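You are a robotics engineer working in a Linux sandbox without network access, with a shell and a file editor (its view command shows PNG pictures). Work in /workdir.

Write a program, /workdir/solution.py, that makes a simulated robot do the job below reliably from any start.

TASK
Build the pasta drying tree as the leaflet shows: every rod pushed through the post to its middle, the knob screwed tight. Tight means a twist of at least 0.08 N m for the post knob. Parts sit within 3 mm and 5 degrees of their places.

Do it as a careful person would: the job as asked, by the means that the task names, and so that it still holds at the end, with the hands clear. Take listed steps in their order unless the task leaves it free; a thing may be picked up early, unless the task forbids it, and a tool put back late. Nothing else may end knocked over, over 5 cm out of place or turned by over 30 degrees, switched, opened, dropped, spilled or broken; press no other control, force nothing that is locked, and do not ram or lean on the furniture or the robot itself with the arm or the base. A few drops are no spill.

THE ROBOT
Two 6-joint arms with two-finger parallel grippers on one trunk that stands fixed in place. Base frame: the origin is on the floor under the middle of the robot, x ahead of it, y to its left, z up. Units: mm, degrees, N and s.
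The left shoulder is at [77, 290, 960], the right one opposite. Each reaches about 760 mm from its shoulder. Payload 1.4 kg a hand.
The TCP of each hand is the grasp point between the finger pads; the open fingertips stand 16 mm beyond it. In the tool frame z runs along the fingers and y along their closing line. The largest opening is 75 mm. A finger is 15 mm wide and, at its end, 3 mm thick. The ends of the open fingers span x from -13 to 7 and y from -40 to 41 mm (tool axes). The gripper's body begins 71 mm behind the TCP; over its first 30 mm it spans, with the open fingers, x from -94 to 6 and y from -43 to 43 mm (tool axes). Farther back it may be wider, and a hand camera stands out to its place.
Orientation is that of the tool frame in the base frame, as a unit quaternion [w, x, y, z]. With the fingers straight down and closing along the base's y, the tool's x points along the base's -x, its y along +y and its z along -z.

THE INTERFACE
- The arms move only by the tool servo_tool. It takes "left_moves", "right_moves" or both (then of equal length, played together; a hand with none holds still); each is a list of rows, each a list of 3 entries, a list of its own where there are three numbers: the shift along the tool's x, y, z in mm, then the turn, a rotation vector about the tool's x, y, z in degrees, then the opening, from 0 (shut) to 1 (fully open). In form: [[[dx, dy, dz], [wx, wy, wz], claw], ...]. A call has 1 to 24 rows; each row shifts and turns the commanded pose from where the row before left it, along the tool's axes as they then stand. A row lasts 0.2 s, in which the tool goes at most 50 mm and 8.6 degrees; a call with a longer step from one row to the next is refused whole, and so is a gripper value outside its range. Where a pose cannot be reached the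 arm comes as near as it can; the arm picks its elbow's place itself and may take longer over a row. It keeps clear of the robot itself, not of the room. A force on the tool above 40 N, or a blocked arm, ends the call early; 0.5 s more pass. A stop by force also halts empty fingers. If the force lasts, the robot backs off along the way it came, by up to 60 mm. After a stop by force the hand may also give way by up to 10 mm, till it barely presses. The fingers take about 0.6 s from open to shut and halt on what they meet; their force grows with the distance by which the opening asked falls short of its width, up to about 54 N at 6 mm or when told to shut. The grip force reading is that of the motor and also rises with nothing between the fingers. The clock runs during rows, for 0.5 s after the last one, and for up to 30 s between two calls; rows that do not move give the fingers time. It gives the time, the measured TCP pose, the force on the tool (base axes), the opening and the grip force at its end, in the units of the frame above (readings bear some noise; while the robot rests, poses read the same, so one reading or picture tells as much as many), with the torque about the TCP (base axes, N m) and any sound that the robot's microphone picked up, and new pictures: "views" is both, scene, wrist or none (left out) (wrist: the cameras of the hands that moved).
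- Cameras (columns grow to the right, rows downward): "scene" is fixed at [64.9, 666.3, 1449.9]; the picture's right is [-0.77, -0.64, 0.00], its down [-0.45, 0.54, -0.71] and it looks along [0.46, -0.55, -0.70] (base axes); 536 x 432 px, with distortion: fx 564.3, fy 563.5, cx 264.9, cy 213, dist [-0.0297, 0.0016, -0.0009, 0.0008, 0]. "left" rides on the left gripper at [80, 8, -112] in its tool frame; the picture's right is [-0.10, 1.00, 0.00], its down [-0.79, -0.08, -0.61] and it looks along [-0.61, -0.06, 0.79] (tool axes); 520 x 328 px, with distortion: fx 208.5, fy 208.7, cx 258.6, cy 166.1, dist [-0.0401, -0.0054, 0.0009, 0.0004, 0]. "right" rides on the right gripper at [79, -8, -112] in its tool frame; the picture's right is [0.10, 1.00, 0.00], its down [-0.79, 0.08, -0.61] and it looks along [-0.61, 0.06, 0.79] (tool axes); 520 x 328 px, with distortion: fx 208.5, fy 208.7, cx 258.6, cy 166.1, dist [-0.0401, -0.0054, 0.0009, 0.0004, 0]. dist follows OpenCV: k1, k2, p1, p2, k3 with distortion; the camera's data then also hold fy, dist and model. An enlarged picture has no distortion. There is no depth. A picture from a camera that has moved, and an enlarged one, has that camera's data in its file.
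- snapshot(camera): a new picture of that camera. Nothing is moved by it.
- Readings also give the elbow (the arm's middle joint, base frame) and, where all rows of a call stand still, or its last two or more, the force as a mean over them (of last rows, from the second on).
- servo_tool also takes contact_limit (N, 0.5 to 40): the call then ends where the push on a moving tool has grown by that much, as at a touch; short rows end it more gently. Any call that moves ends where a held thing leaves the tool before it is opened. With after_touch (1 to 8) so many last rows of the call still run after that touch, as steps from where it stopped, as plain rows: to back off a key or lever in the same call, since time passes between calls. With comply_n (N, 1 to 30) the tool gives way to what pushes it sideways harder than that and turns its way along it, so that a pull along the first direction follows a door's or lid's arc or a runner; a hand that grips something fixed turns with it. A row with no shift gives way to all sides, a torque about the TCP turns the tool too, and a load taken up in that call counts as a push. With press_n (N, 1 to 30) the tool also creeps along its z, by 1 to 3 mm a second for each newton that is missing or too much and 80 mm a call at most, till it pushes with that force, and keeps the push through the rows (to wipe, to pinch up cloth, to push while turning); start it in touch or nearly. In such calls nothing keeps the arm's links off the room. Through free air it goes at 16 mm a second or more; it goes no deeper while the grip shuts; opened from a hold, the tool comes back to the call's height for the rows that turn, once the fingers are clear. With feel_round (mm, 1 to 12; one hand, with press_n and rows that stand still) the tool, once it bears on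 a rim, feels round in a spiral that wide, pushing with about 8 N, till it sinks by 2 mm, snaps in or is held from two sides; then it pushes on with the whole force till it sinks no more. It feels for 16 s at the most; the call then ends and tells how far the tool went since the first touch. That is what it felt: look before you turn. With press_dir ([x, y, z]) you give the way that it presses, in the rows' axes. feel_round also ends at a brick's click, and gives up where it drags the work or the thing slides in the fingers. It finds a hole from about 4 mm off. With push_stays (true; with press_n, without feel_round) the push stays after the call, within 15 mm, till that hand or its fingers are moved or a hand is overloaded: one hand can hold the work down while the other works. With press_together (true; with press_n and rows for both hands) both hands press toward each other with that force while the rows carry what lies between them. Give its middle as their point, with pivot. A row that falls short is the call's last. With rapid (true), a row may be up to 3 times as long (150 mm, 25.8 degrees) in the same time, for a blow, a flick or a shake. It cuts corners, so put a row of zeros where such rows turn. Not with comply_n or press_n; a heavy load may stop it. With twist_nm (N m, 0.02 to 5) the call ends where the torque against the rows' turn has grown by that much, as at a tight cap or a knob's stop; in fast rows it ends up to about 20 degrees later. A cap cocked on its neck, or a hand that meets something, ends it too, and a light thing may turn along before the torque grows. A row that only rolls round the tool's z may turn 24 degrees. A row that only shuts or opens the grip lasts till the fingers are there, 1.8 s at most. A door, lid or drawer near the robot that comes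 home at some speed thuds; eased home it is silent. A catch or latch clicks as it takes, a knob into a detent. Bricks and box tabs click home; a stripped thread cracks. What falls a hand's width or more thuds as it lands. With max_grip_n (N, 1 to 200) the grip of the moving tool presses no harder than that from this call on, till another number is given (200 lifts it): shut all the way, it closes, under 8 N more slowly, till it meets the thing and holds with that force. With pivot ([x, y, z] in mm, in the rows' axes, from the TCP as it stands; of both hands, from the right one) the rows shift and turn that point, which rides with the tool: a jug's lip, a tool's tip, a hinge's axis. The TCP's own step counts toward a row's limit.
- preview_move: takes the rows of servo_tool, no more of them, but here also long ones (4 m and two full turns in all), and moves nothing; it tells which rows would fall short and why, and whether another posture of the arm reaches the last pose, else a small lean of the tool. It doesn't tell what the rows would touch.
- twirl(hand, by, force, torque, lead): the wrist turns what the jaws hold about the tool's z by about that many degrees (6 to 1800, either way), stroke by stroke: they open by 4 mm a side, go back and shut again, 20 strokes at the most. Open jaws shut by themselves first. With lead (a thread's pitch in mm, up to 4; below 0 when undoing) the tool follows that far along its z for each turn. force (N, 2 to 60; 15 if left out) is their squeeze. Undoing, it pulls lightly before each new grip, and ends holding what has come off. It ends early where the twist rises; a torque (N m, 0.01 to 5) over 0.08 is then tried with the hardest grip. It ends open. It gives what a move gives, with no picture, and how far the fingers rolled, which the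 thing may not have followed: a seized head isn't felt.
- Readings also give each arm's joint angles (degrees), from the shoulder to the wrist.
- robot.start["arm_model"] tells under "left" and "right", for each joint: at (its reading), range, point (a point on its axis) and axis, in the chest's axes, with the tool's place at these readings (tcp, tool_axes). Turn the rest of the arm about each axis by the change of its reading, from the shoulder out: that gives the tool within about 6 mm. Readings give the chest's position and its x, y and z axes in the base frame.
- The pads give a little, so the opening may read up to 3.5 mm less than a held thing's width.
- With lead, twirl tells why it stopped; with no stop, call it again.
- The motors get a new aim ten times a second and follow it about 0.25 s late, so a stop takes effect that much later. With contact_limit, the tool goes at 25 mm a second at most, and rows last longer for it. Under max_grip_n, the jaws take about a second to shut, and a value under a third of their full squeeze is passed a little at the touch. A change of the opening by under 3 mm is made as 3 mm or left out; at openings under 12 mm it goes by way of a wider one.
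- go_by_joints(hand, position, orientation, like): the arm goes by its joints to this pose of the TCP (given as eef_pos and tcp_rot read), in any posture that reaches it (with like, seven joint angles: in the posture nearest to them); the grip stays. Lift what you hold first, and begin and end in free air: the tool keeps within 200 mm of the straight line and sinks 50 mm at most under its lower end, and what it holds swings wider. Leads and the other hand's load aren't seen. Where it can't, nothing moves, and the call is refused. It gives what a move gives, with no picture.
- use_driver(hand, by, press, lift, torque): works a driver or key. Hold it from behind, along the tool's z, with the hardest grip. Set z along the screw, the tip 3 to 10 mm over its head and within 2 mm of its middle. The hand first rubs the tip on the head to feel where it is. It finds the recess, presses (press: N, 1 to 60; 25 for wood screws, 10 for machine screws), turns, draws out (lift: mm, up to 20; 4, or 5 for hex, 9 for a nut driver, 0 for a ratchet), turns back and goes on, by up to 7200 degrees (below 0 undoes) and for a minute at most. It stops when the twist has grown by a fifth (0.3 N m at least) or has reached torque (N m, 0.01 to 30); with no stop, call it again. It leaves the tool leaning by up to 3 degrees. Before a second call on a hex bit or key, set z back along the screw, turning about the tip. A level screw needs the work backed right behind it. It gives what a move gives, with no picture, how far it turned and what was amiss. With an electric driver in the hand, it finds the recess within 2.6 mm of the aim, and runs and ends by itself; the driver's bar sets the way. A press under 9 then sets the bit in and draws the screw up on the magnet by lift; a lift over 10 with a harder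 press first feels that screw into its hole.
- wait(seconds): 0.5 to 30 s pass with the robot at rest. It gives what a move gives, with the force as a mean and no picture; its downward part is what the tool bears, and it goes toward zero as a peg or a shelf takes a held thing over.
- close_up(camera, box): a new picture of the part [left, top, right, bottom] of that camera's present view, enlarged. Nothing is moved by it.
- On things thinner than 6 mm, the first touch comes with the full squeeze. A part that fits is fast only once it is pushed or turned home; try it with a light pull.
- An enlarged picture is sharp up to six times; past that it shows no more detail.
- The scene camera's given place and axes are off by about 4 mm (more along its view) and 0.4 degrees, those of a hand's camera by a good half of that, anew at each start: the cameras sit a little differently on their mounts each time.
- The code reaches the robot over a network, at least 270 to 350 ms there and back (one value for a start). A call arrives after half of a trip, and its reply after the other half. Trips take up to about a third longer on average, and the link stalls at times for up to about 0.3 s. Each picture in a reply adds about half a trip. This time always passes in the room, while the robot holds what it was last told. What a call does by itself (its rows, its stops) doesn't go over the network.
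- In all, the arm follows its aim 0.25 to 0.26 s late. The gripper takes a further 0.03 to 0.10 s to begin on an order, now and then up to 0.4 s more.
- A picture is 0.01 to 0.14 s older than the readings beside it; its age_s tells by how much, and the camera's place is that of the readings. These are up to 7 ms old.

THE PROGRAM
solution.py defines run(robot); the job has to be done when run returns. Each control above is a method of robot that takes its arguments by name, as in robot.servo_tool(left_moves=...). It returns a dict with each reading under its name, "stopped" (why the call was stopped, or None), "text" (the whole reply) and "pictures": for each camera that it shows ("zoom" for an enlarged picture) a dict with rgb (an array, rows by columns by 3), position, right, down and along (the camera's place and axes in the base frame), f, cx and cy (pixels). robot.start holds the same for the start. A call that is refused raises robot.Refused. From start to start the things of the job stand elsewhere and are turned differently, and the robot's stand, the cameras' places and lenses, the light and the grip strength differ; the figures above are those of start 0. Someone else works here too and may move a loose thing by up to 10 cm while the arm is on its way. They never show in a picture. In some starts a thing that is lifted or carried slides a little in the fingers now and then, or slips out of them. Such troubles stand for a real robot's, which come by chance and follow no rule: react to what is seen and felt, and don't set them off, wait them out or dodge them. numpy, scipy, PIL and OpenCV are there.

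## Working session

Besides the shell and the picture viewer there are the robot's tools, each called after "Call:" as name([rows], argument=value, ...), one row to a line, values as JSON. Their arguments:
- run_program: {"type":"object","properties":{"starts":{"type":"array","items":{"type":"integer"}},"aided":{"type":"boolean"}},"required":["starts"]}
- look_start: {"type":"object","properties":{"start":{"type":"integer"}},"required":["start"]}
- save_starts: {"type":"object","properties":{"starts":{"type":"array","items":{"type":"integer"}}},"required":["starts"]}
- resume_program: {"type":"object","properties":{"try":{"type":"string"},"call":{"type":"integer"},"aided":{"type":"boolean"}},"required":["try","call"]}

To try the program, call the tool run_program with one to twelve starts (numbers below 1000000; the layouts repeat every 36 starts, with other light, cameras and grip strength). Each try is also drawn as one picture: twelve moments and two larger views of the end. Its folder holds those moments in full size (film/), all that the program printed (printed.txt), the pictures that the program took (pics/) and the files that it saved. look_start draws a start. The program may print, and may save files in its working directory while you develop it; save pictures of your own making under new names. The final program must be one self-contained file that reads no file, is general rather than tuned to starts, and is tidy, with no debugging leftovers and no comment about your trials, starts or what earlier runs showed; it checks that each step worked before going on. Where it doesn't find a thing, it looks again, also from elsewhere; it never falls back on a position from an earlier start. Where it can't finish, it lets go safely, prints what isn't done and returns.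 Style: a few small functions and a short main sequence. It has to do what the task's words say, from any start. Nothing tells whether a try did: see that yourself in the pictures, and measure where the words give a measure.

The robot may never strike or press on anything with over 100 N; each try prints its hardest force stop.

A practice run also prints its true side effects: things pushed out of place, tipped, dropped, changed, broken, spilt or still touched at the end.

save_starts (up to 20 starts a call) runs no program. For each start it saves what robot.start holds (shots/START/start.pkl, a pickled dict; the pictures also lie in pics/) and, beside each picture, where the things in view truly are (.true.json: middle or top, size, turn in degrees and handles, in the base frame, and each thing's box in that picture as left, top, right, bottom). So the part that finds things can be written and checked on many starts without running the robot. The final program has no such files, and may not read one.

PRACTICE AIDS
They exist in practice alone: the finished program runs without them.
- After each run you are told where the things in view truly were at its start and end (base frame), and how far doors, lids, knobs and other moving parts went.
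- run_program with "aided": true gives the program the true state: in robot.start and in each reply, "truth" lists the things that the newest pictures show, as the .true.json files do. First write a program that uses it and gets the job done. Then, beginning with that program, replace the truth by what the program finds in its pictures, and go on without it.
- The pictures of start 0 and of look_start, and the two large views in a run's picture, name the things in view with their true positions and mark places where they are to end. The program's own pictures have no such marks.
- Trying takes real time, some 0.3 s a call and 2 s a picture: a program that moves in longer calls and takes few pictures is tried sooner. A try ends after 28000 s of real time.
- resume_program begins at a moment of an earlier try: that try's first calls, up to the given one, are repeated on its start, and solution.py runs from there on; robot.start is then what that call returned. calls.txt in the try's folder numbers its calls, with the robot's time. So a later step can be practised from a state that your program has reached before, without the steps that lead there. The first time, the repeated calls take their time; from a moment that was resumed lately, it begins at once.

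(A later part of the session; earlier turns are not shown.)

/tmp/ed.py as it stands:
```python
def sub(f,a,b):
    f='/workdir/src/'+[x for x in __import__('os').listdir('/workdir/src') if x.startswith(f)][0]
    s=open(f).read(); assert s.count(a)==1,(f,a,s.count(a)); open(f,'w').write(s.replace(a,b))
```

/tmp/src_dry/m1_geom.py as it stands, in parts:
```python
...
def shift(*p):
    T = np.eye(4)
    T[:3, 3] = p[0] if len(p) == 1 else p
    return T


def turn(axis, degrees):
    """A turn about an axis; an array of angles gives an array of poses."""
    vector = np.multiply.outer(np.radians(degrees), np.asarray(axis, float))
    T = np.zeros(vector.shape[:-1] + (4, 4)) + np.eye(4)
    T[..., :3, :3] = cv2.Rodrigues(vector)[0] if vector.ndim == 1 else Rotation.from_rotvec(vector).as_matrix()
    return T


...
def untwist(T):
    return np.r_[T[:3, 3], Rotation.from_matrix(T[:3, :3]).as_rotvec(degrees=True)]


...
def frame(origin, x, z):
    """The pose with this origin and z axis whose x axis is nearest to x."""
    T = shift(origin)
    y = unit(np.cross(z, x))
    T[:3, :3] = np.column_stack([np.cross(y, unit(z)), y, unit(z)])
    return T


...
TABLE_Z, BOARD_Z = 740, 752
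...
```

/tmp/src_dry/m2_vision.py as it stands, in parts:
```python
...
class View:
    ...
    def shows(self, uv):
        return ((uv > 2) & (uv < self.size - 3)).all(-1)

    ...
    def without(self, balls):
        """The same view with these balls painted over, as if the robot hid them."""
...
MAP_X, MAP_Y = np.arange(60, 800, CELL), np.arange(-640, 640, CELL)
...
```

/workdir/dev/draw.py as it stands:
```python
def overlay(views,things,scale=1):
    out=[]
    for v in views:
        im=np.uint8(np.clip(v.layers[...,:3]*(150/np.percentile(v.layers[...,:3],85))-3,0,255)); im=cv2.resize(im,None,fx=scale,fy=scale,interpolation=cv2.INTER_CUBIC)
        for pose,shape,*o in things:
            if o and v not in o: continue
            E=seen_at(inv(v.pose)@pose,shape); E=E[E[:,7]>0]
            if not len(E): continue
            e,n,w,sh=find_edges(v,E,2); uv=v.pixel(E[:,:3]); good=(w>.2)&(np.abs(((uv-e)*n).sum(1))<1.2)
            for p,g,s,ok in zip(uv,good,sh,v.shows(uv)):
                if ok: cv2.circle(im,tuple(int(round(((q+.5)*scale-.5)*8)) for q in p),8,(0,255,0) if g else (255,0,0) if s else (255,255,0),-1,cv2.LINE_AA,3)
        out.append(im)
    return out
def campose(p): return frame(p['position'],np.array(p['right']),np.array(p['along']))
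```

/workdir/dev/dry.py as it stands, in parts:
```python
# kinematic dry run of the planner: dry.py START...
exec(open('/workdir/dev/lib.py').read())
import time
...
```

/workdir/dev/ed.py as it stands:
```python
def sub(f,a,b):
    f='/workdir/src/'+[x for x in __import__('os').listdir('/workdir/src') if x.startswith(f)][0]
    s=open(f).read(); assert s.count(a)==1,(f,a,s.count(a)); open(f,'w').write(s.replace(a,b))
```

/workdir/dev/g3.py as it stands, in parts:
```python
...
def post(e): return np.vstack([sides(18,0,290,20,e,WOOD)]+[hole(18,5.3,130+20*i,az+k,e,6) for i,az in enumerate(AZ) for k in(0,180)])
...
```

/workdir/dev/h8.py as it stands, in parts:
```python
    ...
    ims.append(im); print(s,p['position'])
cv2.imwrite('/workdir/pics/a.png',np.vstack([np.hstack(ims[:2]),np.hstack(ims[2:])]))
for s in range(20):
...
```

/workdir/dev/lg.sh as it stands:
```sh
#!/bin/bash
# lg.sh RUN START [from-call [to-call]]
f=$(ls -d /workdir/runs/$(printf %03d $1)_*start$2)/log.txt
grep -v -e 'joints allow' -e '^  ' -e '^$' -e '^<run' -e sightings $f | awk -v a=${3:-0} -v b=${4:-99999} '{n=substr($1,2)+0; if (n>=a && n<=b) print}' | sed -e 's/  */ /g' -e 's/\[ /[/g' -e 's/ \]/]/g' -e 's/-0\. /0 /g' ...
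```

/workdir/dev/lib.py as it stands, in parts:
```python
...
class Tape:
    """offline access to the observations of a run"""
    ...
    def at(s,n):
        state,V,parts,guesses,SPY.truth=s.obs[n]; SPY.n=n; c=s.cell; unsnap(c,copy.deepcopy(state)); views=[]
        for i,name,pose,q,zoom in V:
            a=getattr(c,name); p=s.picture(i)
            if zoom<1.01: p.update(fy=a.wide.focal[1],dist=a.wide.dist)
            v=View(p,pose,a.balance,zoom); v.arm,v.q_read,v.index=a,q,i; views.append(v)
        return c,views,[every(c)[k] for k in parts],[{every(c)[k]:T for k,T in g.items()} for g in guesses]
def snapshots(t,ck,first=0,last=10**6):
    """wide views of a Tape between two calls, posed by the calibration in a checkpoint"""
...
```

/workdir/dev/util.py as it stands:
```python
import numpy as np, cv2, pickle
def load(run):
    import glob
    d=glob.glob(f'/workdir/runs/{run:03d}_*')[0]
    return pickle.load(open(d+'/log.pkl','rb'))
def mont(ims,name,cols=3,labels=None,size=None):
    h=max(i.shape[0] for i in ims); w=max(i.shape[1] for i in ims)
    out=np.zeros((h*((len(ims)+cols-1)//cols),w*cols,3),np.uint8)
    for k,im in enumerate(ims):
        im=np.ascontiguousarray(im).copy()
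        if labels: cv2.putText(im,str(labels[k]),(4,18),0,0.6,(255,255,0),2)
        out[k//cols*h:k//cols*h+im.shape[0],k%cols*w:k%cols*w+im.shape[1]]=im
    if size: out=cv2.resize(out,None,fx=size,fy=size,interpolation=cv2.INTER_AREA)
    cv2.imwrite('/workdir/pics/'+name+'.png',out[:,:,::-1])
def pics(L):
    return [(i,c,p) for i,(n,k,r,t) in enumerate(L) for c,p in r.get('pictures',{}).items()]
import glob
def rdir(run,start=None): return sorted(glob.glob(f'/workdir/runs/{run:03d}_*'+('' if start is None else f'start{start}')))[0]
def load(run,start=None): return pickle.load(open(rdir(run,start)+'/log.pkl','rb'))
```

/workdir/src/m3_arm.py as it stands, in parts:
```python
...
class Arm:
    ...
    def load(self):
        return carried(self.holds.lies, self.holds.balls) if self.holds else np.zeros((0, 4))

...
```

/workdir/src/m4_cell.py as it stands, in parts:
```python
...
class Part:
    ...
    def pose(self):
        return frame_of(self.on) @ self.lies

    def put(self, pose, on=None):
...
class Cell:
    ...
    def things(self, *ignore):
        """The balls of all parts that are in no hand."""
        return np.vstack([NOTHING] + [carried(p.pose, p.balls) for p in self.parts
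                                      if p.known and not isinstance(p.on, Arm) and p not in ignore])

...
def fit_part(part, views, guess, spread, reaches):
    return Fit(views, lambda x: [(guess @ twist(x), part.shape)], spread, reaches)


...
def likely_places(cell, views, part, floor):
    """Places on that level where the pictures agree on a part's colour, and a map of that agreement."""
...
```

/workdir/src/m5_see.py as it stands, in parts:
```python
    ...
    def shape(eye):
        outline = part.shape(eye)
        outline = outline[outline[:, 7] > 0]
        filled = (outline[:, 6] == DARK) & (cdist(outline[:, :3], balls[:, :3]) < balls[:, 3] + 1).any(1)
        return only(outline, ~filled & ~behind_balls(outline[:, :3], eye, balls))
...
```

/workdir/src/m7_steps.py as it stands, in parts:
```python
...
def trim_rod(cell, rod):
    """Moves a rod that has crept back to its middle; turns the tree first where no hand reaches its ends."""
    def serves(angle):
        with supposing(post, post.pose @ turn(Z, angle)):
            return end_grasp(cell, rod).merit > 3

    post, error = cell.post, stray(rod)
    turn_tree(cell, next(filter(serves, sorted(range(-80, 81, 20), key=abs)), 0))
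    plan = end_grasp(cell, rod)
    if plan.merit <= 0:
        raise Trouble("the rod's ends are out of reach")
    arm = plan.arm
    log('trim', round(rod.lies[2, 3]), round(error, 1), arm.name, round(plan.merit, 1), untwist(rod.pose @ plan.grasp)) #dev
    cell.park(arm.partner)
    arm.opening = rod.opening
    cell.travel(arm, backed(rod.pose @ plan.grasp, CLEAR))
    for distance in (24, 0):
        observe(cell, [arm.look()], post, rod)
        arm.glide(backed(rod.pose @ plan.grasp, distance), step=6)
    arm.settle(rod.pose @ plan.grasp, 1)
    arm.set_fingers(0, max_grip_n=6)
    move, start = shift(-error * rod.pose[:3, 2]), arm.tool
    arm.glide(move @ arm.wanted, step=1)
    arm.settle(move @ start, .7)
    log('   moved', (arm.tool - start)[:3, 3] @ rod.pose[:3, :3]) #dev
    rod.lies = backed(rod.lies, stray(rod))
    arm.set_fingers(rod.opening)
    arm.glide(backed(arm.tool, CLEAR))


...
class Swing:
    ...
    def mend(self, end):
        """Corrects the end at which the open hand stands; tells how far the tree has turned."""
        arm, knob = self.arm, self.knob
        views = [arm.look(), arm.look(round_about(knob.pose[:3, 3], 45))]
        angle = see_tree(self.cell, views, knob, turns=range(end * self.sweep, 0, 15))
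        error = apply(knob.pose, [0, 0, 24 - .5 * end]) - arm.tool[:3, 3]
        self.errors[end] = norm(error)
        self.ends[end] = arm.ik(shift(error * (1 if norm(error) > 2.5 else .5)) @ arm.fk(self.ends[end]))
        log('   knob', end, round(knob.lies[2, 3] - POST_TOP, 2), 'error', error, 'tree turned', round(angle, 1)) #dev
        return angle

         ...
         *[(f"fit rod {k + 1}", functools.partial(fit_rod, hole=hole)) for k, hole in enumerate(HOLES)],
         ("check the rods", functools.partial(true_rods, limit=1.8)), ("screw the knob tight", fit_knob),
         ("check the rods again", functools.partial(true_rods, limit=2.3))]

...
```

```bash
cd /workdir; dev/lg.sh 37 4 | grep -E "rod at|trim|moved|STEP|TROUBLE|dragged|reach_top|checkpoint" | tail -n 20 | cut -c1-120; dev/lg.sh 37 4 | grep -E "knob [01] " | sed -e 's/tree turned//' -e 's/error//' -e 's/knob//' | paste - - | cut -c1-110
```

```text
[1355] === STEP 15 check the rods again
[1367] rod at 150 stray 2.4 +- 0.37 true 2.2
[1367] rod at 190 stray -0.8 +- 0.23 true -0.9
[1367] rod at 230 stray -1.5 +- 0.13 true -2.0
[1367] rod at 250 stray 0.3 +- 0.09 true 0.0
[1367] rod at 270 stray -0.5 +- 0.09 true -0.0
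[1367] rod at 130 stray -0.1 +- 0.16 true 0.0
[1367] rod at 170 stray -1.3 +- 0.09 true -1.4
[1367] rod at 210 stray -1.0 +- 0.09 true -1.0
[1367] trim 150 2.4 right 25.6 [376.7 -115.8 926 -76.6 99.7 44.2]
[1384] moved [-0.3 -0.2 -2.9]
[1397] rod at 150 stray -1.0 +- 0.16 true -1.0
[1397] rod at 190 stray -1.1 +- 0.10 true -0.9
[1397] rod at 230 stray -1.3 +- 0.12 true -2.0
[1397] rod at 250 stray 0.4 +- 0.13 true 0.0
[1397] rod at 270 stray -0.9 +- 0.13 true -0.0
[1397] rod at 130 stray -0.2 +- 0.13 true 1.0
[1397] rod at 170 stray -1.2 +- 0.10 true -1.4
[1397] rod at 210 stray -1.0 +- 0.10 true -1.0
[1397] === checkpoint 16 call 1397 t 2287.7 real 449 cpu 54
[1031]  0 6.63  [-3.6 -1.4 8.1]  0.3	[1034]  1 6.63  [-1.9 -0.9 4.5]  -0.0
[1038]  0 6.55  [2.2 0.1 -3.4]  -0.1	[1041]  1 6.59  [-0.5 0.7 1.5]  0.1
[1045]  0 6.62  [-0.4 -0.6 -0.2]  0.1	[1050]  1 6.33  [0.5 -0.8 -0.9]  -0.3
[1054]  0 6.43  [-0.6 -1.1 0.1]  0.2	[1059]  1 6.12  [-0.6 -0.3 -0.5]  -0.3
[1063]  0 6.18  [-0.1 0.5 -0.6]  -0.1	[1068]  1 5.96  [0.4 -1 -1.4]  0.2
[1072]  0 5.92  [-0.1 -0.3 -0.5]  0.0	[1077]  1 5.59  [-0.5 0 -1]  -0.1
[1081]  0 5.6  [-0.9 0.8 -0.2]  0.3	[1086]  1 5.5  [0.9 -0.6 -1.2]  -0.2
[1090]  0 5.5  [0.3 0.4 -0.3]  -0.3	[1095]  1 5.29  [0 0.5 0.1]  0.2
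[1099]  0 5.34  [0.9 -0.3 0.4]  -0.3	[1104]  1 5.1  [-0.4 -0.7 -0.2]  0.3
[1108]  0 5.07  [0.3 -0.5 -0.6]  -0.3	[1113]  1 4.85  [0 -0.5 -1.2]  0.3
[1117]  0 4.81  [-0.4 -0.7 -0.4]  -0.2	[1122]  1 4.64  [-0.2 -0.5 -0.8]  0.2
[1126]  0 4.73  [0.4 0.6 -0.7]  0.2	[1131]  1 4.54  [0.2 -0.4 -0.5]  -0.1
[1135]  0 4.56  [-0.7 -0.1 -0.4]  0.2	[1140]  1 4.3  [-0.8 0.2 -1.2]  -0.3
[1144]  0 4.27  [-0.8 -0.2 -0.4]  0.3	[1149]  1 4.1  [-0.9 0.4 -1.2]  -0.3
[1153]  0 4.11  [0 -0.2 0]  0.3	[1158]  1 3.92  [-0.3 0.7 -0.8]  -0.0
[1162]  0 3.92  [0.2 0.9 -1.2]  -0.2	[1167]  1 3.69  [0.7 0.1 -1.6]  0.0
[1171]  0 3.74  [0.7 -0.9 0]  -0.4	[1176]  1 3.53  [-0.7 -1 -1.4]  0.4
[1180]  0 3.47  [-0.5 0.4 -1.1]  0.1	[1185]  1 3.29  [0.1 0.5 -1.8]  -0.1
[1189]  0 3.3  [0.3 -0.1 0.5]  -0.0	[1194]  1 3.15  [0.8 -0.3 -0.2]  0.4
[1198]  0 3.06  [-0.3 0.2 -0.3]  -0.4	[1203]  1 2.75  [-1 0.2 -1.3]  0.1
[1207]  0 2.88  [-0.4 0.6 0]  -0.0	[1212]  1 2.59  [-0.1 -0.1 -0.5]  0.1
[1216]  0 2.65  [0.7 0 -0.9]  0.0	[1221]  1 2.25  [-0.8 0.4 -1.7]  -0.3
[1225]  0 2.42  [0.3 0.2 -0.9]  0.0	[1230]  1 2.06  [-0.2 0.4 -1.3]  0.2
[1234]  0 2.26  [0.2 0.3 0.7]  -0.2	[1239]  1 1.9  [-0.7 0 1]  0.0
[1243]  0 2.07  [-0.4 -0.8 -0.7]  -0.3	[1248]  1 1.73  [-0.8 -0.1 -1.8]  0.3
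[1252]  0 1.75  [0.4 -0.2 -0.9]  -0.0	[1266]  1 1.7  [-0.3 1 -1.6]  1.1
[1270]  0 1.56  [-0.7 0.4 -1.1]  0.1	[1284]  1 1.43  [0.2 0.2 -2]  -0.0
[1288]  0 1.38  [0.2 0.3 -0.4]  -0.2	[1302]  1 1.08  [-0.5 0.3 -1]  -0.0
[1306]  0 1.23  [-0.2 -0.6 0.5]  -0.1	[1320]  1 1.13  [-0.6 -0.4 0]  0.2
[1324]  0 1.01  [0.3 0.1 -0.3]  -0.2	[1338]  1 0.9  [-0.8 0.5 -0.1]  0.4
[1342]  0 0.74  [-0.1 0.7 -0.6]  -0.3	
```

```bash
cd /workdir; python3 - <<'E'
exec(open('dev/ed.py').read())
sub('m7','''shift(-error * rod.pose[:3, 2]), arm.tool''','''shift((np.sign(error) / 2 - error) * rod.pose[:3, 2]), arm.tool''')
sub('m7','limit=1.8','limit=1.5')
sub('m7','limit=2.3','limit=2.4')
E
dev/lg.sh 35 12 | grep -vE "by readings|fingers|candidates|^\[[0-9]+\] +(obs|true|rod true|post true|[a-z]{3,5} +true)" | awk '/STEP 5/{c=1} c' | grep -vE "joint|offset|choose" | head -70 | cut -c1-190
```

```text
[210] === STEP 5 fit rod 1
[210] reach_top left -50 -24 32.5
[225] fetch rod left 22.9 [-7 0 80 127.3 0 127.3]
[301] === checkpoint 6 call 301 t 566.6 real 453 cpu 73
[301] === STEP 6 fit rod 2
[301] fetch rod right 22.4 [-7 0 80 127.3 0 127.3]
[375] === checkpoint 7 call 375 t 685.2 real 536 cpu 87
[375] === STEP 7 fit rod 3
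[375] reach_top left -70 36 32.5
[389] fetch rod right 22.9 [-7 0 80 127.3 0 127.3]
[402] said ['stopped in row 8 (right hand): the held thing left the tool; the commanded pose is now the measured one']
[403] TROUBLE the right arm was stopped: stopped in row 8 (right hand): the held thing left the tool; the commanded pose is now the measured one fit_rod:1797 thread_rod:1699 travel:916 sweep
[407] search fails rod [189.5 -200 758.3 68.5 69 -69.3] 0.36
[419] search rod [190.9 -208.1 742.5 68.8 69.3 -69.1] 0.54 False true [377 -287 765] y-1 t0 err [-186 79 -19]
[419] reach_top left -5 -78 24.7
[431] fetch rod left 22.4 [-7 0 80 127.3 0 127.3]
[505] === checkpoint 8 call 505 t 920.4 real 683 cpu 109
[505] === STEP 8 fit rod 4
[505] reach_top left -85 78 23.1
[518] fetch rod left 23.1 [-7 0 80 127.3 0 127.3]
[585] === checkpoint 9 call 585 t 1064.5 real 784 cpu 122
[585] === STEP 9 fit rod 5
[585] fetch rod right -38.0 [-6.8 0 78.2 109.6 0 142.8]
[585] TROUBLE the rod cannot be moved fit_rod:1797 thread_rod:1695 fetch:1431 set_aside:1391
[587] fetch rod right -38.0 [-6.8 0 78.2 109.6 0 142.8]
[587] TROUBLE the rod cannot be moved fit_rod:1797 thread_rod:1695 fetch:1431 set_aside:1391
[589] fetch rod right -38.0 [-6.8 0 78.2 109.6 0 142.8]
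[589] TROUBLE the rod cannot be moved fit_rod:1797 thread_rod:1695 fetch:1431 set_aside:1391
[591] fetch rod right -38.0 [-6.8 0 78.2 109.6 0 142.8]
[591] TROUBLE the rod cannot be moved fit_rod:1797 thread_rod:1695 fetch:1431 set_aside:1391
[593] fetch rod right -38.0 [-6.8 0 78.2 109.6 0 142.8]
[593] TROUBLE the rod cannot be moved fit_rod:1797 thread_rod:1695 fetch:1431 set_aside:1391
[595] fetch rod right -38.0 [-6.8 0 78.2 109.6 0 142.8]
[595] TROUBLE the rod cannot be moved fit_rod:1797 thread_rod:1695 fetch:1431 set_aside:1391
[597] fetch rod right -38.0 [-6.8 0 78.2 109.6 0 142.8]
[597] TROUBLE the rod cannot be moved fit_rod:1797 thread_rod:1695 fetch:1431 set_aside:1391
[599] fetch rod right -38.0 [-6.8 0 78.2 109.6 0 142.8]
[599] TROUBLE the rod cannot be moved fit_rod:1797 thread_rod:1695 fetch:1431 set_aside:1391
[599] === FAILED fit rod 5
```

```bash
cd /workdir; dev/lg.sh 35 15 | grep -vE "by readings|candidates" | head -70 | cut -c1-200
```

```text
[0] === checkpoint 0 call 0 t 0.0 real 0 cpu 0
[0] === STEP 0 find the parts
[58] search lower foot [483.2 -50.5 764.5 0 0.2 -67.2] 0.72 False true [481 -51 764] y113 t0 err [2 1 0]
[58] search cross foot [551.6 425.9 760.3 -21.4 -0.7 -0.7] 0.67 True true [551 428 760] y-179 t22 err [1 -2 0]
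[58] search knob [365.1 -78.8 752.9 -2.2 -0.6 0] 0.66 False true [363 -79 771] y-138 t0 err [2 0 0]
[58] === checkpoint 1 call 58 t 115.5 real 158 cpu 33
[58] === STEP 1 choose the site
[58] site [461.2 0 764 0 0 -36] 5.594532240257623
[58] === checkpoint 2 call 58 t 115.5 real 184 cpu 40
[58] === STEP 2 lay the lower foot
[61] obs left [1.8 -0.2 -1.3 0.1 0.1 -0.1] knob [0.2 -2.2 0 0 0 -0.1] 58/58 [40]
[61] knob true [363 -79 771] y-138 t0 err [2 -2 0]
[63] obs left [0.4 0 0.4 0 0 0] knob [0 0.4 0 0 0 -0.1] 58/58 [40]
[63] knob true [363 -79 771] y-138 t0 err [2 -2 0]
[65] fingers left 0 32.5
[67] obs left [0 0 0 0 0 0] knob [0.6 -0.1 -1.6 -0.3 -1.1 0.1] 50/50 [35]
[67] knob true [360 -78 819] y-137 t1 err [5 1 1]
[71] obs left [0 0 0 0 0 0] knob [0.1 -0.1 -0.3 -0.5 -0.8 0.2] 50/52 [35]
[71] knob true [560 177 815] y-16 t1 err [1 3 -1]
[73] fingers left 54 53.5
[75] obs left [-0.4 0.4 -0.3 0 0 0] knob [0.9 -2 0 0 0 0] 57/57 [39]
[75] knob true [562 178 771] y-16 t0 err [2 0 0]
[75] fetch lower foot left 29.7 [45 0 9 -173.9 0 46.6]
[79] obs left [1.2 0.2 0 -0.1 0.2 0] lower [0.2 -1 0 0 0 -0.2] 101/116 [67]
[79] lower true [481 -51 764] y113 t0 err [2 -1 0]
[81] obs left [0.1 0 0.2 0 0 0] lower [0.1 0.1 0 0 0 -0.1] 90/112 [57]
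[81] lower true [481 -51 764] y113 t0 err [3 0 0]
[84] fingers left 0 43.4
[86] obs left [0 0 0 0 0 0] lower [0.5 -0.4 0.2 -0.2 -0.4 -0.2] 74/104 [42]
[86] lower true [479 -50 809] y113 t0 err [4 0 2]
[89] obs left [0 0 0 0 0 0] lower [0.1 0 -0.1 -0.1 0.1 0] 73/106 [40]
[89] lower true [457 2 806] y144 t1 err [4 -2 2]
[91] fingers left 62 62.4
[93] obs left [0.4 -0.2 0.7 0 0.1 0] lower [0.4 0.8 0 0 0 0.1] 105/114 [70]
[93] lower true [464 -4 764] y144 t0 err [4 0 0]
[93] === checkpoint 3 call 93 t 210.0 real 228 cpu 42
[93] === STEP 3 mount the cross foot
[93] fetch cross foot right -86.1 [45 0 9 0 150 0]
[96] obs left [-1.8 -3.1 -0.6 0.3 -0.2 0.2] cross [-1.2 3.1 -1.4 0.4 0.6 1.7] 75/77 [51]
[96] cross true [551 428 760] y-179 t22 err [-1 1 -1]
[98] obs left [0 0.2 0 0 0 0] cross [0 -2.1 0.6 0.1 0.2 -0.2] 112/113 [78]
[98] cross true [551 428 760] y-179 t22 err [-1 -1 -1]
[101] fingers left 0 48.4
[101] TROUBLE the cross foot is not in the hand mount_cross_foot:1565 slot_in:1511 fetch:1431 set_aside:1393 pick:1343 check_grip:1321
[102] fingers left 67.4 67.5
[106] search cross foot [552 429 758.3 -19.4 -0.7 1.1] 0.63 True true [551 428 760] y-179 t22 err [1 1 -2]
[106] fetch cross foot right -86.1 [45 0 9 0 150 0]
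[111] obs left [-1.7 -2.3 1 0 -0.1 0] cross [-2 2.2 -0.1 -0.8 0.4 0.3] 50/50 [35]
[111] cross true [551 428 760] y-179 t22 err [-1 3 -2]
[113] obs left [0 0 0 0 0 0] cross [-0.3 -0.2 0.2 -1 0 0] 50/50 [35]
[113] cross true [551 428 760] y-179 t22 err [-1 3 -2]
[115] fingers left 0 48.7
[115] TROUBLE the cross foot is not in the hand mount_cross_foot:1565 slot_in:1511 fetch:1431 set_aside:1393 pick:1343 check_grip:1321
[116] fingers left 67.7 67.5
[120] search cross foot [553.8 433.2 755.1 -16.5 -1 1.8] 0.47 True true [551 430 759] y-178 t20 err [3 3 -4]
[120] fetch cross foot right -86.1 [45 0 9 0 150 0]
[125] obs left [-1 0.3 2 0 -0.1 0] cross [-1.8 -0.4 1.2 -0.2 0.5 -0.3] 49/50 [34]
[125] cross true [551 430 759] y-178 t20 err [1 3 -3]
[127] obs left [-0.1 0 0.1 0 0 0] cross [-1.4 0 0.6 -2 0.2 0.2] 75/75 [52]
[127] cross true [551 430 759] y-178 t20 err [0 3 -2]
[129] fingers left 0 44.2
[131] obs left [0 0 0 0 0 0] cross [-4.5 -0.6 -0.6 1 -0.3 0.3] 55/76 [29]
[131] cross true [551 430 807] y-179 t10 err [2 5 -1]
[134] obs left [0 0 0 0 0 0] cross [-0.6 0.1 0.5 0 -0.1 0.1] 51/73 [29]
[134] cross true [469 133 805] y138 t8 err [5 1 0]
[136] fingers left 62 62.2
[138] obs left [-0.3 0 0.1 0 0.1 0] cross [-1.1 1 0 0 0 0.1] 73/76 [50]
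[138] cross true [474 132 764] y138 t0 err [2 2 0]
[138] fetch cross foot right -86.1 [45 0 9 0 150 0]
[141] obs left [-0.6 0 -0.5 0.1 0.2 0] cross [-0.3 0.2 0 0 0 0.1] 79/79 [55]
```

```bash
cd /workdir; dev/lg.sh 35 12 385 420 | grep -vE "by readings" | cut -c1-190; dev/lg.sh 35 15 138 | grep -E "fetch|TROUBLE|fingers" | cut -c1-150 | head -30; python3 - <<'E'
import pickle
f=open('/workdir/runs/035_start12/rec.pkl','rb')
while True:
    try: r=pickle.load(f)
    except EOFError: break
    if r[0]=='call' and 396<=r[1]<=420 and r[4].get('truth'):
        print(r[1],r[2],r[4].get('right_eef_pos'),r[4].get('right_width'),[(t['centre'],t['yaw'],t['tilt']) for t in r[4]['truth'] if t['name']=='drying rod' and t['centre'][1]<-50 and t['centre'][1]>-260])
E
```

```text
[385] fingers left 0 35.5
[387] fingers left 50 50.5
[389] obs left [0.5 2.5 0.1 -0.2 -0.5 0.4] post [-1.2 -2.2 0 0 0 -1.9] rod [0 -0.1 -0.1 0.5 0.4 0] rod [0 0 0.1 -0.5 -0.1 0] 82/93 33/35 49/49 [105, 109, 33]
[389] post true [373 3 916] y-95 t0 err [6 -2 0] | rod true [373 2 905] y84 t45 err [6 -1 1] | rod true [373 3 925] y-5 t45 err [6 -2 1]
[389] fetch rod right 22.9 [-7 0 80 127.3 0 127.3]
[394] obs right [-0.7 -0.3 -2.9 0 -0.1 0] rod [-0.7 0.3 0 0 0 -0.1] 134/151 [88]
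[394] rod true [378 -247 765] y-1 t0 err [1 -1 0]
[396] obs right [0 0 0.3 0 0 0] rod [-0.1 0.4 0 0 0 0.1] 105/120 [69]
[396] rod true [378 -247 765] y-1 t0 err [1 0 0]
[399] fingers right 0 9.0
[401] obs right [0 0 0 0 0 0] rod [0.5 0.5 -0.2 -0.3 -0.6 0] 52/60 [34]
[401] rod true [379 -247 816] y-1 t0 err [1 -2 2]
[402] said ['stopped in row 8 (right hand): the held thing left the tool; the commanded pose is now the measured one']
[403] TROUBLE the right arm was stopped: stopped in row 8 (right hand): the held thing left the tool; the commanded pose is now the measured one fit_rod:1797 thread_rod:1699 travel:916 sweep
[405] fingers right 19.0 19.0
[407] candidates rod [36 35 35 35 27 26 5 0]
[407] search fails rod [189.5 -200 758.3 68.5 69 -69.3] 0.36
[419] candidates rod [54 52 45 41 40 39 4 0]
[419] search rod [190.9 -208.1 742.5 68.8 69.3 -69.1] 0.54 False true [377 -287 765] y-1 t0 err [-186 79 -19]
[419] choose [(-2, -48), (3, -54), (7, -60), (10, -66), (11, -72), (11, -78), (10, -84), (10, 90)]
[419] reach_top left -5 -78 24.7
[138] fetch cross foot right -86.1 [45 0 9 0 150 0]
[145] fingers left 0 43.4
[152] fingers left 62 61.6
[154] fetch cross foot right -86.1 [45 0 9 0 150 0]
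[161] fingers left 0 43.4
[168] fingers left 62 61.6
[170] fetch cross foot right -86.1 [45 0 9 0 150 0]
[177] fingers left 0 43.4
[184] fingers left 62 61.6
[186] TROUBLE the cross foot cannot be brought to its place mount_cross_foot:1565 slot_in:1511 fetch:1432
[189] fetch cross foot right -86.1 [45 0 9 0 150 0]
[199] fingers left 0 43.4
[206] fingers left 62 61.6
[208] fetch cross foot right -86.1 [45 0 9 0 150 0]
[217] fingers left 0 43.4
[224] fingers left 62 62.4
[226] fetch cross foot right -86.1 [45 0 9 0 150 0]
[233] fingers left 0 43.4
[240] fingers left 62 62.4
[242] fetch cross foot right -86.1 [45 0 9 0 150 0]
[250] fingers left 0 43.4
[257] fingers left 62 62.4
[259] TROUBLE the cross foot cannot be brought to its place mount_cross_foot:1565 slot_in:1511 fetch:1432
[262] fetch cross foot right -86.1 [45 0 9 0 150 0]
[271] fingers left 0 43.4
[278] fingers left 62 61.6
[280] fetch cross foot right -86.1 [45 0 9 0 150 0]
[287] fingers left 0 43.4
[294] fingers left 62 61.6
[296] fetch cross foot right -86.1 [45 0 9 0 150 0]
396 snapshot None None [([378.0, -247.0, 765.0], -1.0, 0)]
397 servo_tool [294.6, -245.1, 767.7] 28.2 [([378.0, -247.0, 765.0], -1.0, 0)]
398 servo_tool [298.9, -245.7, 770.3] 28.2 [([378.0, -247.0, 765.0], -1.0, 0)]
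399 servo_tool [299.1, -246.2, 770.3] 9.0 [([378.0, -247.0, 765.0], -1.0, 0)]
400 servo_tool [300.3, -247.1, 821.6] 9.0 [([379.0, -247.0, 816.0], -1.0, 0)]
401 snapshot None None [([379.0, -247.0, 816.0], -1.0, 0)]
402 servo_tool [357.0, -171.5, 938.4] 0.0 [([426.0, -206.0, 757.0], -22.0, 22)]
403 go_by_joints [357.3, -171.9, 938.4] 0.0 [([426.0, -206.0, 757.0], -22.0, 22)]
404 servo_tool [357.3, -171.9, 938.4] 0.0 [([426.0, -206.0, 757.0], -22.0, 22)]
405 servo_tool [357.2, -172.1, 938.2] 19.0 [([426.0, -206.0, 757.0], -22.0, 22)]
406 snapshot None None [([426.0, -206.0, 757.0], -22.0, 22)]
407 snapshot None None [([426.0, -206.0, 757.0], -22.0, 22)]
408 servo_tool [250.7, -308.9, 1016.2] 19.0 [([426.0, -206.0, 757.0], -22.0, 22)]
409 go_by_joints [250.7, -309.3, 1016.4] 19.0 [([426.0, -206.0, 757.0], -22.0, 22)]
410 servo_tool [250.8, -309.6, 1016.6] 19.0 [([426.0, -206.0, 757.0], -22.0, 22)]
411 go_by_joints [250.8, -309.6, 1016.7] 19.0 [([426.0, -206.0, 757.0], -22.0, 22)]
412 snapshot None None [([426.0, -206.0, 757.0], -22.0, 22)]
413 servo_tool [251.0, -309.7, 1016.9] 19.0 [([426.0, -206.0, 757.0], -22.0, 22)]
414 go_by_joints [251.0, -309.7, 1017.0] 19.0 [([426.0, -206.0, 757.0], -22.0, 22)]
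415 servo_tool [328.1, -219.9, 887.1] 19.0 [([426.0, -206.0, 757.0], -22.0, 22)]
416 go_by_joints [327.5, -218.6, 886.9] 19.0 [([426.0, -206.0, 757.0], -22.0, 22)]
417 snapshot None None [([426.0, -206.0, 757.0], -22.0, 22)]
418 servo_tool [250.8, -308.2, 1015.8] 19.0 [([426.0, -206.0, 757.0], -22.0, 22)]
419 go_by_joints [251.0, -309.1, 1015.9] 19.0 [([426.0, -206.0, 757.0], -22.0, 22)]
420 servo_tool [251.3, -309.5, 1016.6] 19.0 [([426.0, -206.0, 757.0], -22.0, 22)]
```

View /workdir/runs/035_start12/film.png

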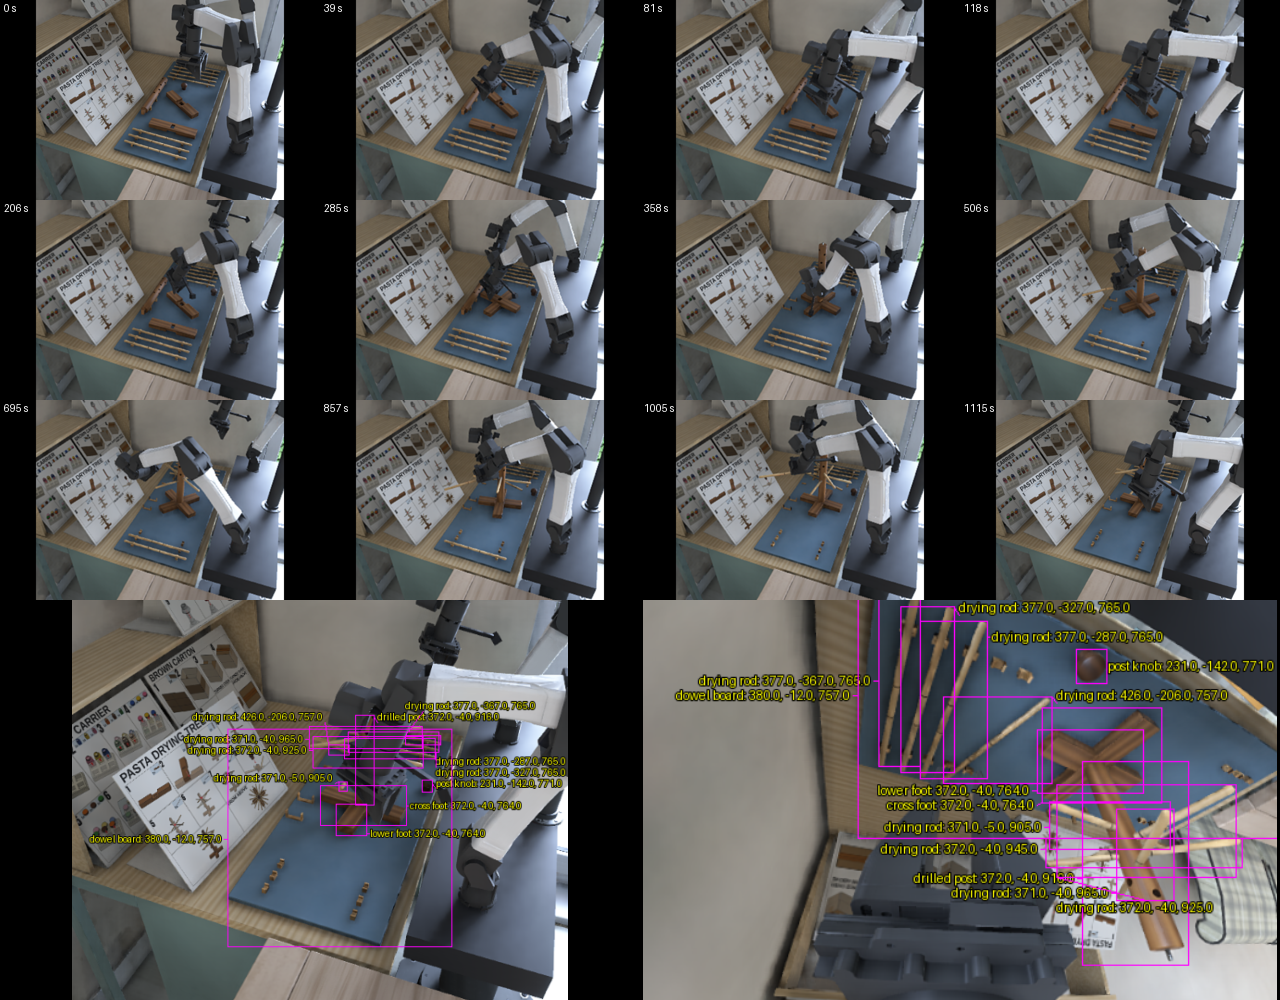

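```bash
cd /workdir; grep -H "TROUBLE" runs/03[3-5]_*/log.txt | grep -v knob:1 | sed -e 's/runs.//' -e 's/.log.txt//' -e 's/; the commanded pose is now the measured one//' -e 's/the .* arm was stopped: stopped in//' | awk '{k=$1; sub(/:.*/,"",k); $1=""; key=k" "$0; if (!(key in seen)) {seen[key]=1; print key}}' | cut -c1-170 | head -50
cat > /tmp/t2.py <<'E'
exec(open('/workdir/dev/lib.py').read())
t=Tape(35,12); c,views=snapshots(t,7,405,419)
rod=[r for r in c.rods if r.on is None and abs(r.pose[1,3]+247)<8][0]; rod.put(None)
c.post.lies=t.at(389)[0].post.lies if 0 else c.post.lies@turn(Z,34)
true=shift(427,-206,757)@turn(Z,-22)@frame([0,0,0],-Z,X)
fit=fit_part(rod,views,true,[8,8,8,8,4,4],(9,6,4,2)); print(fit.count,fit.shows.sum(),untwist(fit.poses[0]))
for floor in (BOARD_Z,TABLE_Z):
    known=c.things(rod); vs=[v.without(known[known[:,2]<BOARD_Z+50]) for v in views]
    places,plan=likely_places(c,vs,rod,floor); print([untwist(p)[[0,1,5]] for p in places])
    if floor==BOARD_Z: P=plan.reshape(len(MAP_X),-1)
ims=overlay(views,[(fit.poses[0],rod.shape)],1)
ims.append(np.zeros_like(ims[0])); ims[-1][:P.shape[0],:P.shape[1]]=(255*P[::-1,::-1,None]).clip(0,255)
while len(ims)%3: ims.append(np.zeros_like(ims[0]))
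cv2.imwrite('/workdir/pics/a.png',np.vstack([np.hstack(ims[k:k+3]) for k in range(0,len(ims),3)])[:,:,::-1])
E
python3 /tmp/t2.py
```

```text
034_start0  TROUBLE the rod missed its hole fit_rod:1764 thread_rod:1674
034_start0  TROUBLE the pair of feet was not found recover:1880 find_tree:1865 find:1094
034_start15  TROUBLE the cross foot cannot be moved mount_cross_foot:1551 slot_in:1496 fetch:1421 set_aside:1381
034_start16  TROUBLE the lower foot is not where it was lay_lower_foot:1545 fetch:1410 pick:1319 observe:1995 observe:1200
034_start16  TROUBLE the rod is not where it was fit_rod:1764 thread_rod:1658 turn_tree:1600 reach_top:1591 see_tree:1573 observe:1995 observe:1200
034_start19  TROUBLE the rod missed its hole fit_rod:1764 thread_rod:1674
034_start3  TROUBLE the post is not where it was fit_rod:1767 centre:1758 push:1748 stroke:1734 see:1714 observe:1995 observe:1200
034_start3  TROUBLE the pair of feet was not found recover:1880 find_tree:1865 find:1094
034_start3  TROUBLE the rod is not where it was fit_rod:1764 thread_rod:1658 turn_tree:1606 see_tree:1573 observe:1995 observe:1200
034_start3  TROUBLE row 12 (right hand): the held thing left the tool fit_rod:1767 centre:1758 push:1748 stroke:1729 glide:718 play:683
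034_start3  TROUBLE row 8 (right hand): the held thing left the tool fit_rod:1764 thread_rod:1659 fetch:1410 pick:1329 glide:718 play:683
034_start7  TROUBLE the rod is not where it was fit_rod:1764 thread_rod:1658 turn_tree:1600 reach_top:1591 see_tree:1573 observe:1995 observe:1200
035_start1  TROUBLE the post is not where it was fit_rod:1800 centre:1791 push:1779 stroke:1763 see:1747 observe:2035 observe:1204
035_start12  TROUBLE row 5 (left hand): the held thing left the tool lay_lower_foot:1559 fetch:1420 pick:1345 glide:719 play:684
035_start12  TROUBLE row 8 (right hand): the held thing left the tool fit_rod:1797 thread_rod:1699 travel:916 sweep:744 play:684
035_start12  TROUBLE the rod cannot be moved fit_rod:1797 thread_rod:1695 fetch:1431 set_aside:1391
035_start15  TROUBLE the cross foot is not in the hand mount_cross_foot:1565 slot_in:1511 fetch:1431 set_aside:1393 pick:1343 check_grip:1321
035_start15  TROUBLE the cross foot cannot be brought to its place mount_cross_foot:1565 slot_in:1511 fetch:1432
035_start15  TROUBLE row 4 (left hand): the held thing left the tool mount_cross_foot:1565 slot_in:1511 fetch:1431 set_aside:1394 put_down:1352 travel:916 sweep:744 play:
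035_start3  TROUBLE the lower foot is not where it was lay_lower_foot:1559 fetch:1420 pick:1335 observe:2035 observe:1204
035_start7  TROUBLE the post cannot be lined up stand_post:1570 slot_in:1518 line_up:1481
035_start7  TROUBLE the post does not go in stand_post:1570 slot_in:1519 seat:1494
427 648 [ 425.1 -205.1  755.3   17.    88.5  -17.1]
[array([ 196., -240.,  -90.]), array([ 196., -204.,  -90.]), array([ 196., -276.,  -90.])]
[array([560., -88., -90.]), array([560.,  64., -90.]), array([560.,  24., -90.])]
```

View /workdir/pics/a.png

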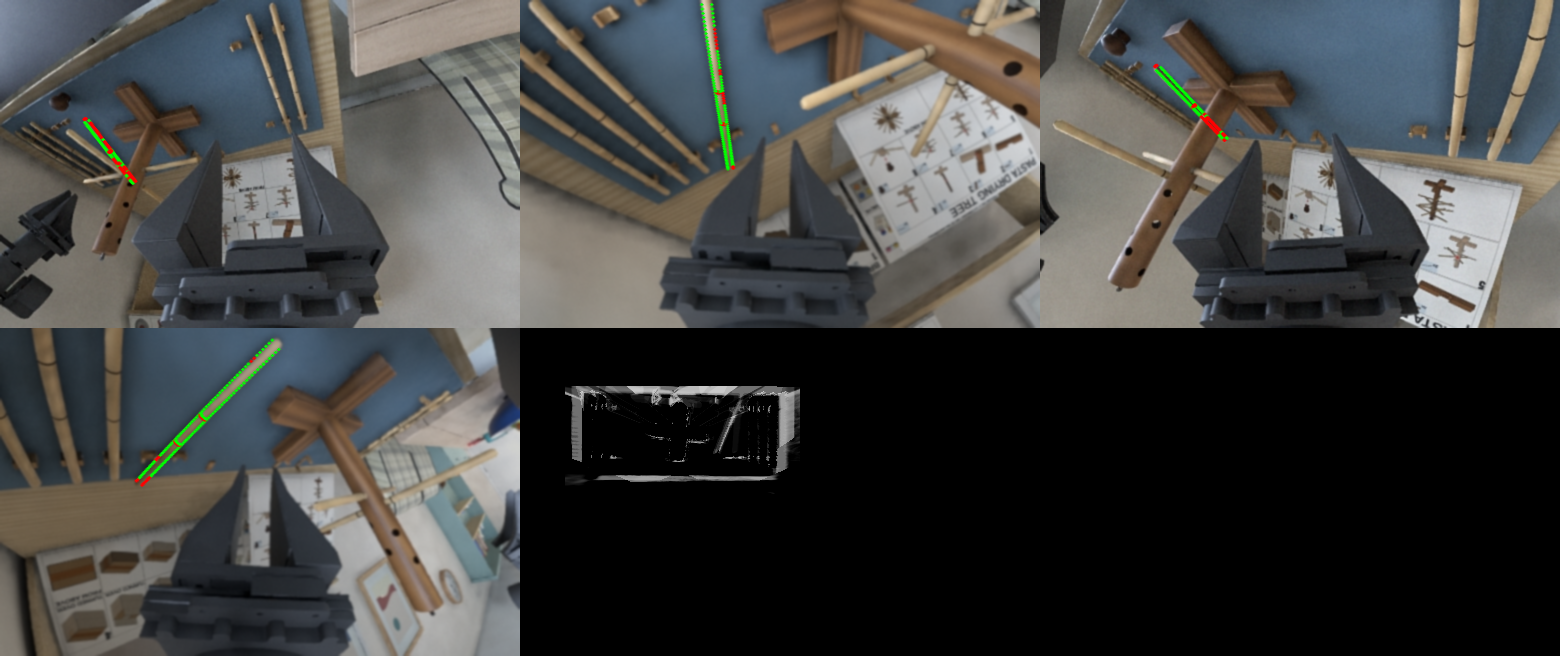

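```bash
cd /workdir; cat dev/dry.py
```

```text
# kinematic dry run of the planner: dry.py START...
exec(open('/workdir/dev/lib.py').read())
import time
VERB='-v' in sys.argv
def log(*a):
    if a[0]=='TROUBLE': print(a[1],[l.split(' in ')[-1] for l in a[2].split(chr(10)) if 'File' in l])
    elif VERB: print(*a)
def play(self,path,**k):
    path=np.asarray(path); cell=CELL_; 
    if self.slack(path).min()<0: print('   slack',self.name,self.slack(path).min().round(1),traceback.extract_stack(limit=3)[0].name)
    other=self.partner.bulk(); g=min(gap(self.balls(q,load=self.load),other) for q in path[::3])
    if g<8: print('   near partner',round(g),[(f.name,f.lineno) for f in traceback.extract_stack(limit=4)[:2]],self.tool[:3,3],self.partner.tool[:3,3])
    self.goal=self.q_read=path[-1]-self.offset; STAT['rows']+=len(path); STAT['calls']+=1
Arm.play=play; Arm.confirm=lambda s:None; Arm.look=lambda s,at=None:STAT.update(pics=STAT['pics']+1)
def set_fingers(s,o,**k):
    s.opening=o; s.width=o; s.goal=s.q_read
    if o==0: s.width=min((p for p in CELL_.parts if p.known),key=lambda p:gap(carried(p.pose,p.balls),np.r_[s.tool[:3,3],0][None])).width-1
Arm.set_fingers=set_fingers
def observe(cell,views,*parts,guesses=()):
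    if cell.knob in parts and cell.knob.on is cell.post:
        cell.knob.lies=shift(0,0,POST_TOP); cell.post.lies=cell.post.lies@turn(Z,-30)
    return np.zeros(6)
_seat=Joint.seat
def seat(s,play): _seat(s,play); s.arm.glide(s.tool_at(s.depth))
Joint.seat=seat
_w=watch
def watch(cell,arm,tools,o,place,wanted,k):
    _w(cell,arm,tools,o,place,wanted,k); e=arm.partner; v=(e.tool@e.camera)[:3,3]-place
    STAT['eye'].append('%d/%d'%(norm(v),np.degrees(np.arccos(max(unit(np.array(wanted,float))@unit(v))))))
_tt=turn_tree
def turn_tree(cell,angle): STAT['turns'].append(angle); _tt(cell,angle)
_sa=set_aside
def set_aside(cell,part,*a): STAT["aside"].append(part.name); log("aside from",part.pose[:3,3],[(u.arm.name,int(u.merit)) for u in (a[1] if len(a)>1 else [])][:4]); _sa(cell,part,*a); log("  to",part.pose[:3,3])
_f=fetch
def fetch(cell,part,g,goals):
    goal=_f(cell,part,g,goals); a=part.on
    STAT['merits'].append('%s%d'%(a.name[0],uses_of(cell,part,g,[goal])[0].merit)); return goal
_r=Cell.route
def route(self,arm,goal,margin=22):
    try: return _r(self,arm,goal,margin)
    except Trouble:
        print('   q',arm.q,goal,arm.tool[:3,3],arm.fk(goal)[:3,3],'partner',arm.partner.tool[:3,3])
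        for q in (arm.q,goal): print('   room',*[self.clearance(arm,q,ob,load=l) for l in (NOTHING,arm.load) for ob in (NOTHING,self.things(),arm.partner.bulk())])
        raise
Cell.route=route
for s in [int(a) for a in sys.argv[1:] if a!='-v']:
    t0=time.time(); STAT=dict(rows=0,calls=0,pics=0,turns=[],aside=[],merits=[],eye=[])
    cell=CELL_=Cell(Spy(Still(pickle.load(open(f'/workdir/shots/{s}/start.pkl','rb'))))); SPY.truth=[]
    cell.board=true_board(s); x,y=cell.board[:2,3]
    cell.post.put(cell.board @ CRADLE)
    for rod, place in zip(cell.rods, RACK): rod.put(cell.board @ place)
    T={t['name']:t for t in start_truth(s)}
    for p,n in ((cell.lower,'lower foot'),(cell.cross,'cross foot'),(cell.knob,'post knob')):
        t=T.get(n,dict(centre=[x-100,y-100,771],yaw=0)); p.put(shift(t['centre'])@turn(Z,t['yaw'])@turn(X,22*(s==15 and p is cell.cross))@shift(0,0,-19*(p is cell.knob)))
    for name,step in STEPS[1:]:
        log('==',name)
        if not attempt(cell,step): print('FAILED',name); break
    withdraw(cell)
    print(s,cell.board[:2,3].round(),untwist(cell.site)[[0,1,5]].round(),int(time.time()-t0),'s',*[' '.join(map(str,STAT[k]))+' |' for k in ('turns','aside','merits','eye')],flush=True)
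```

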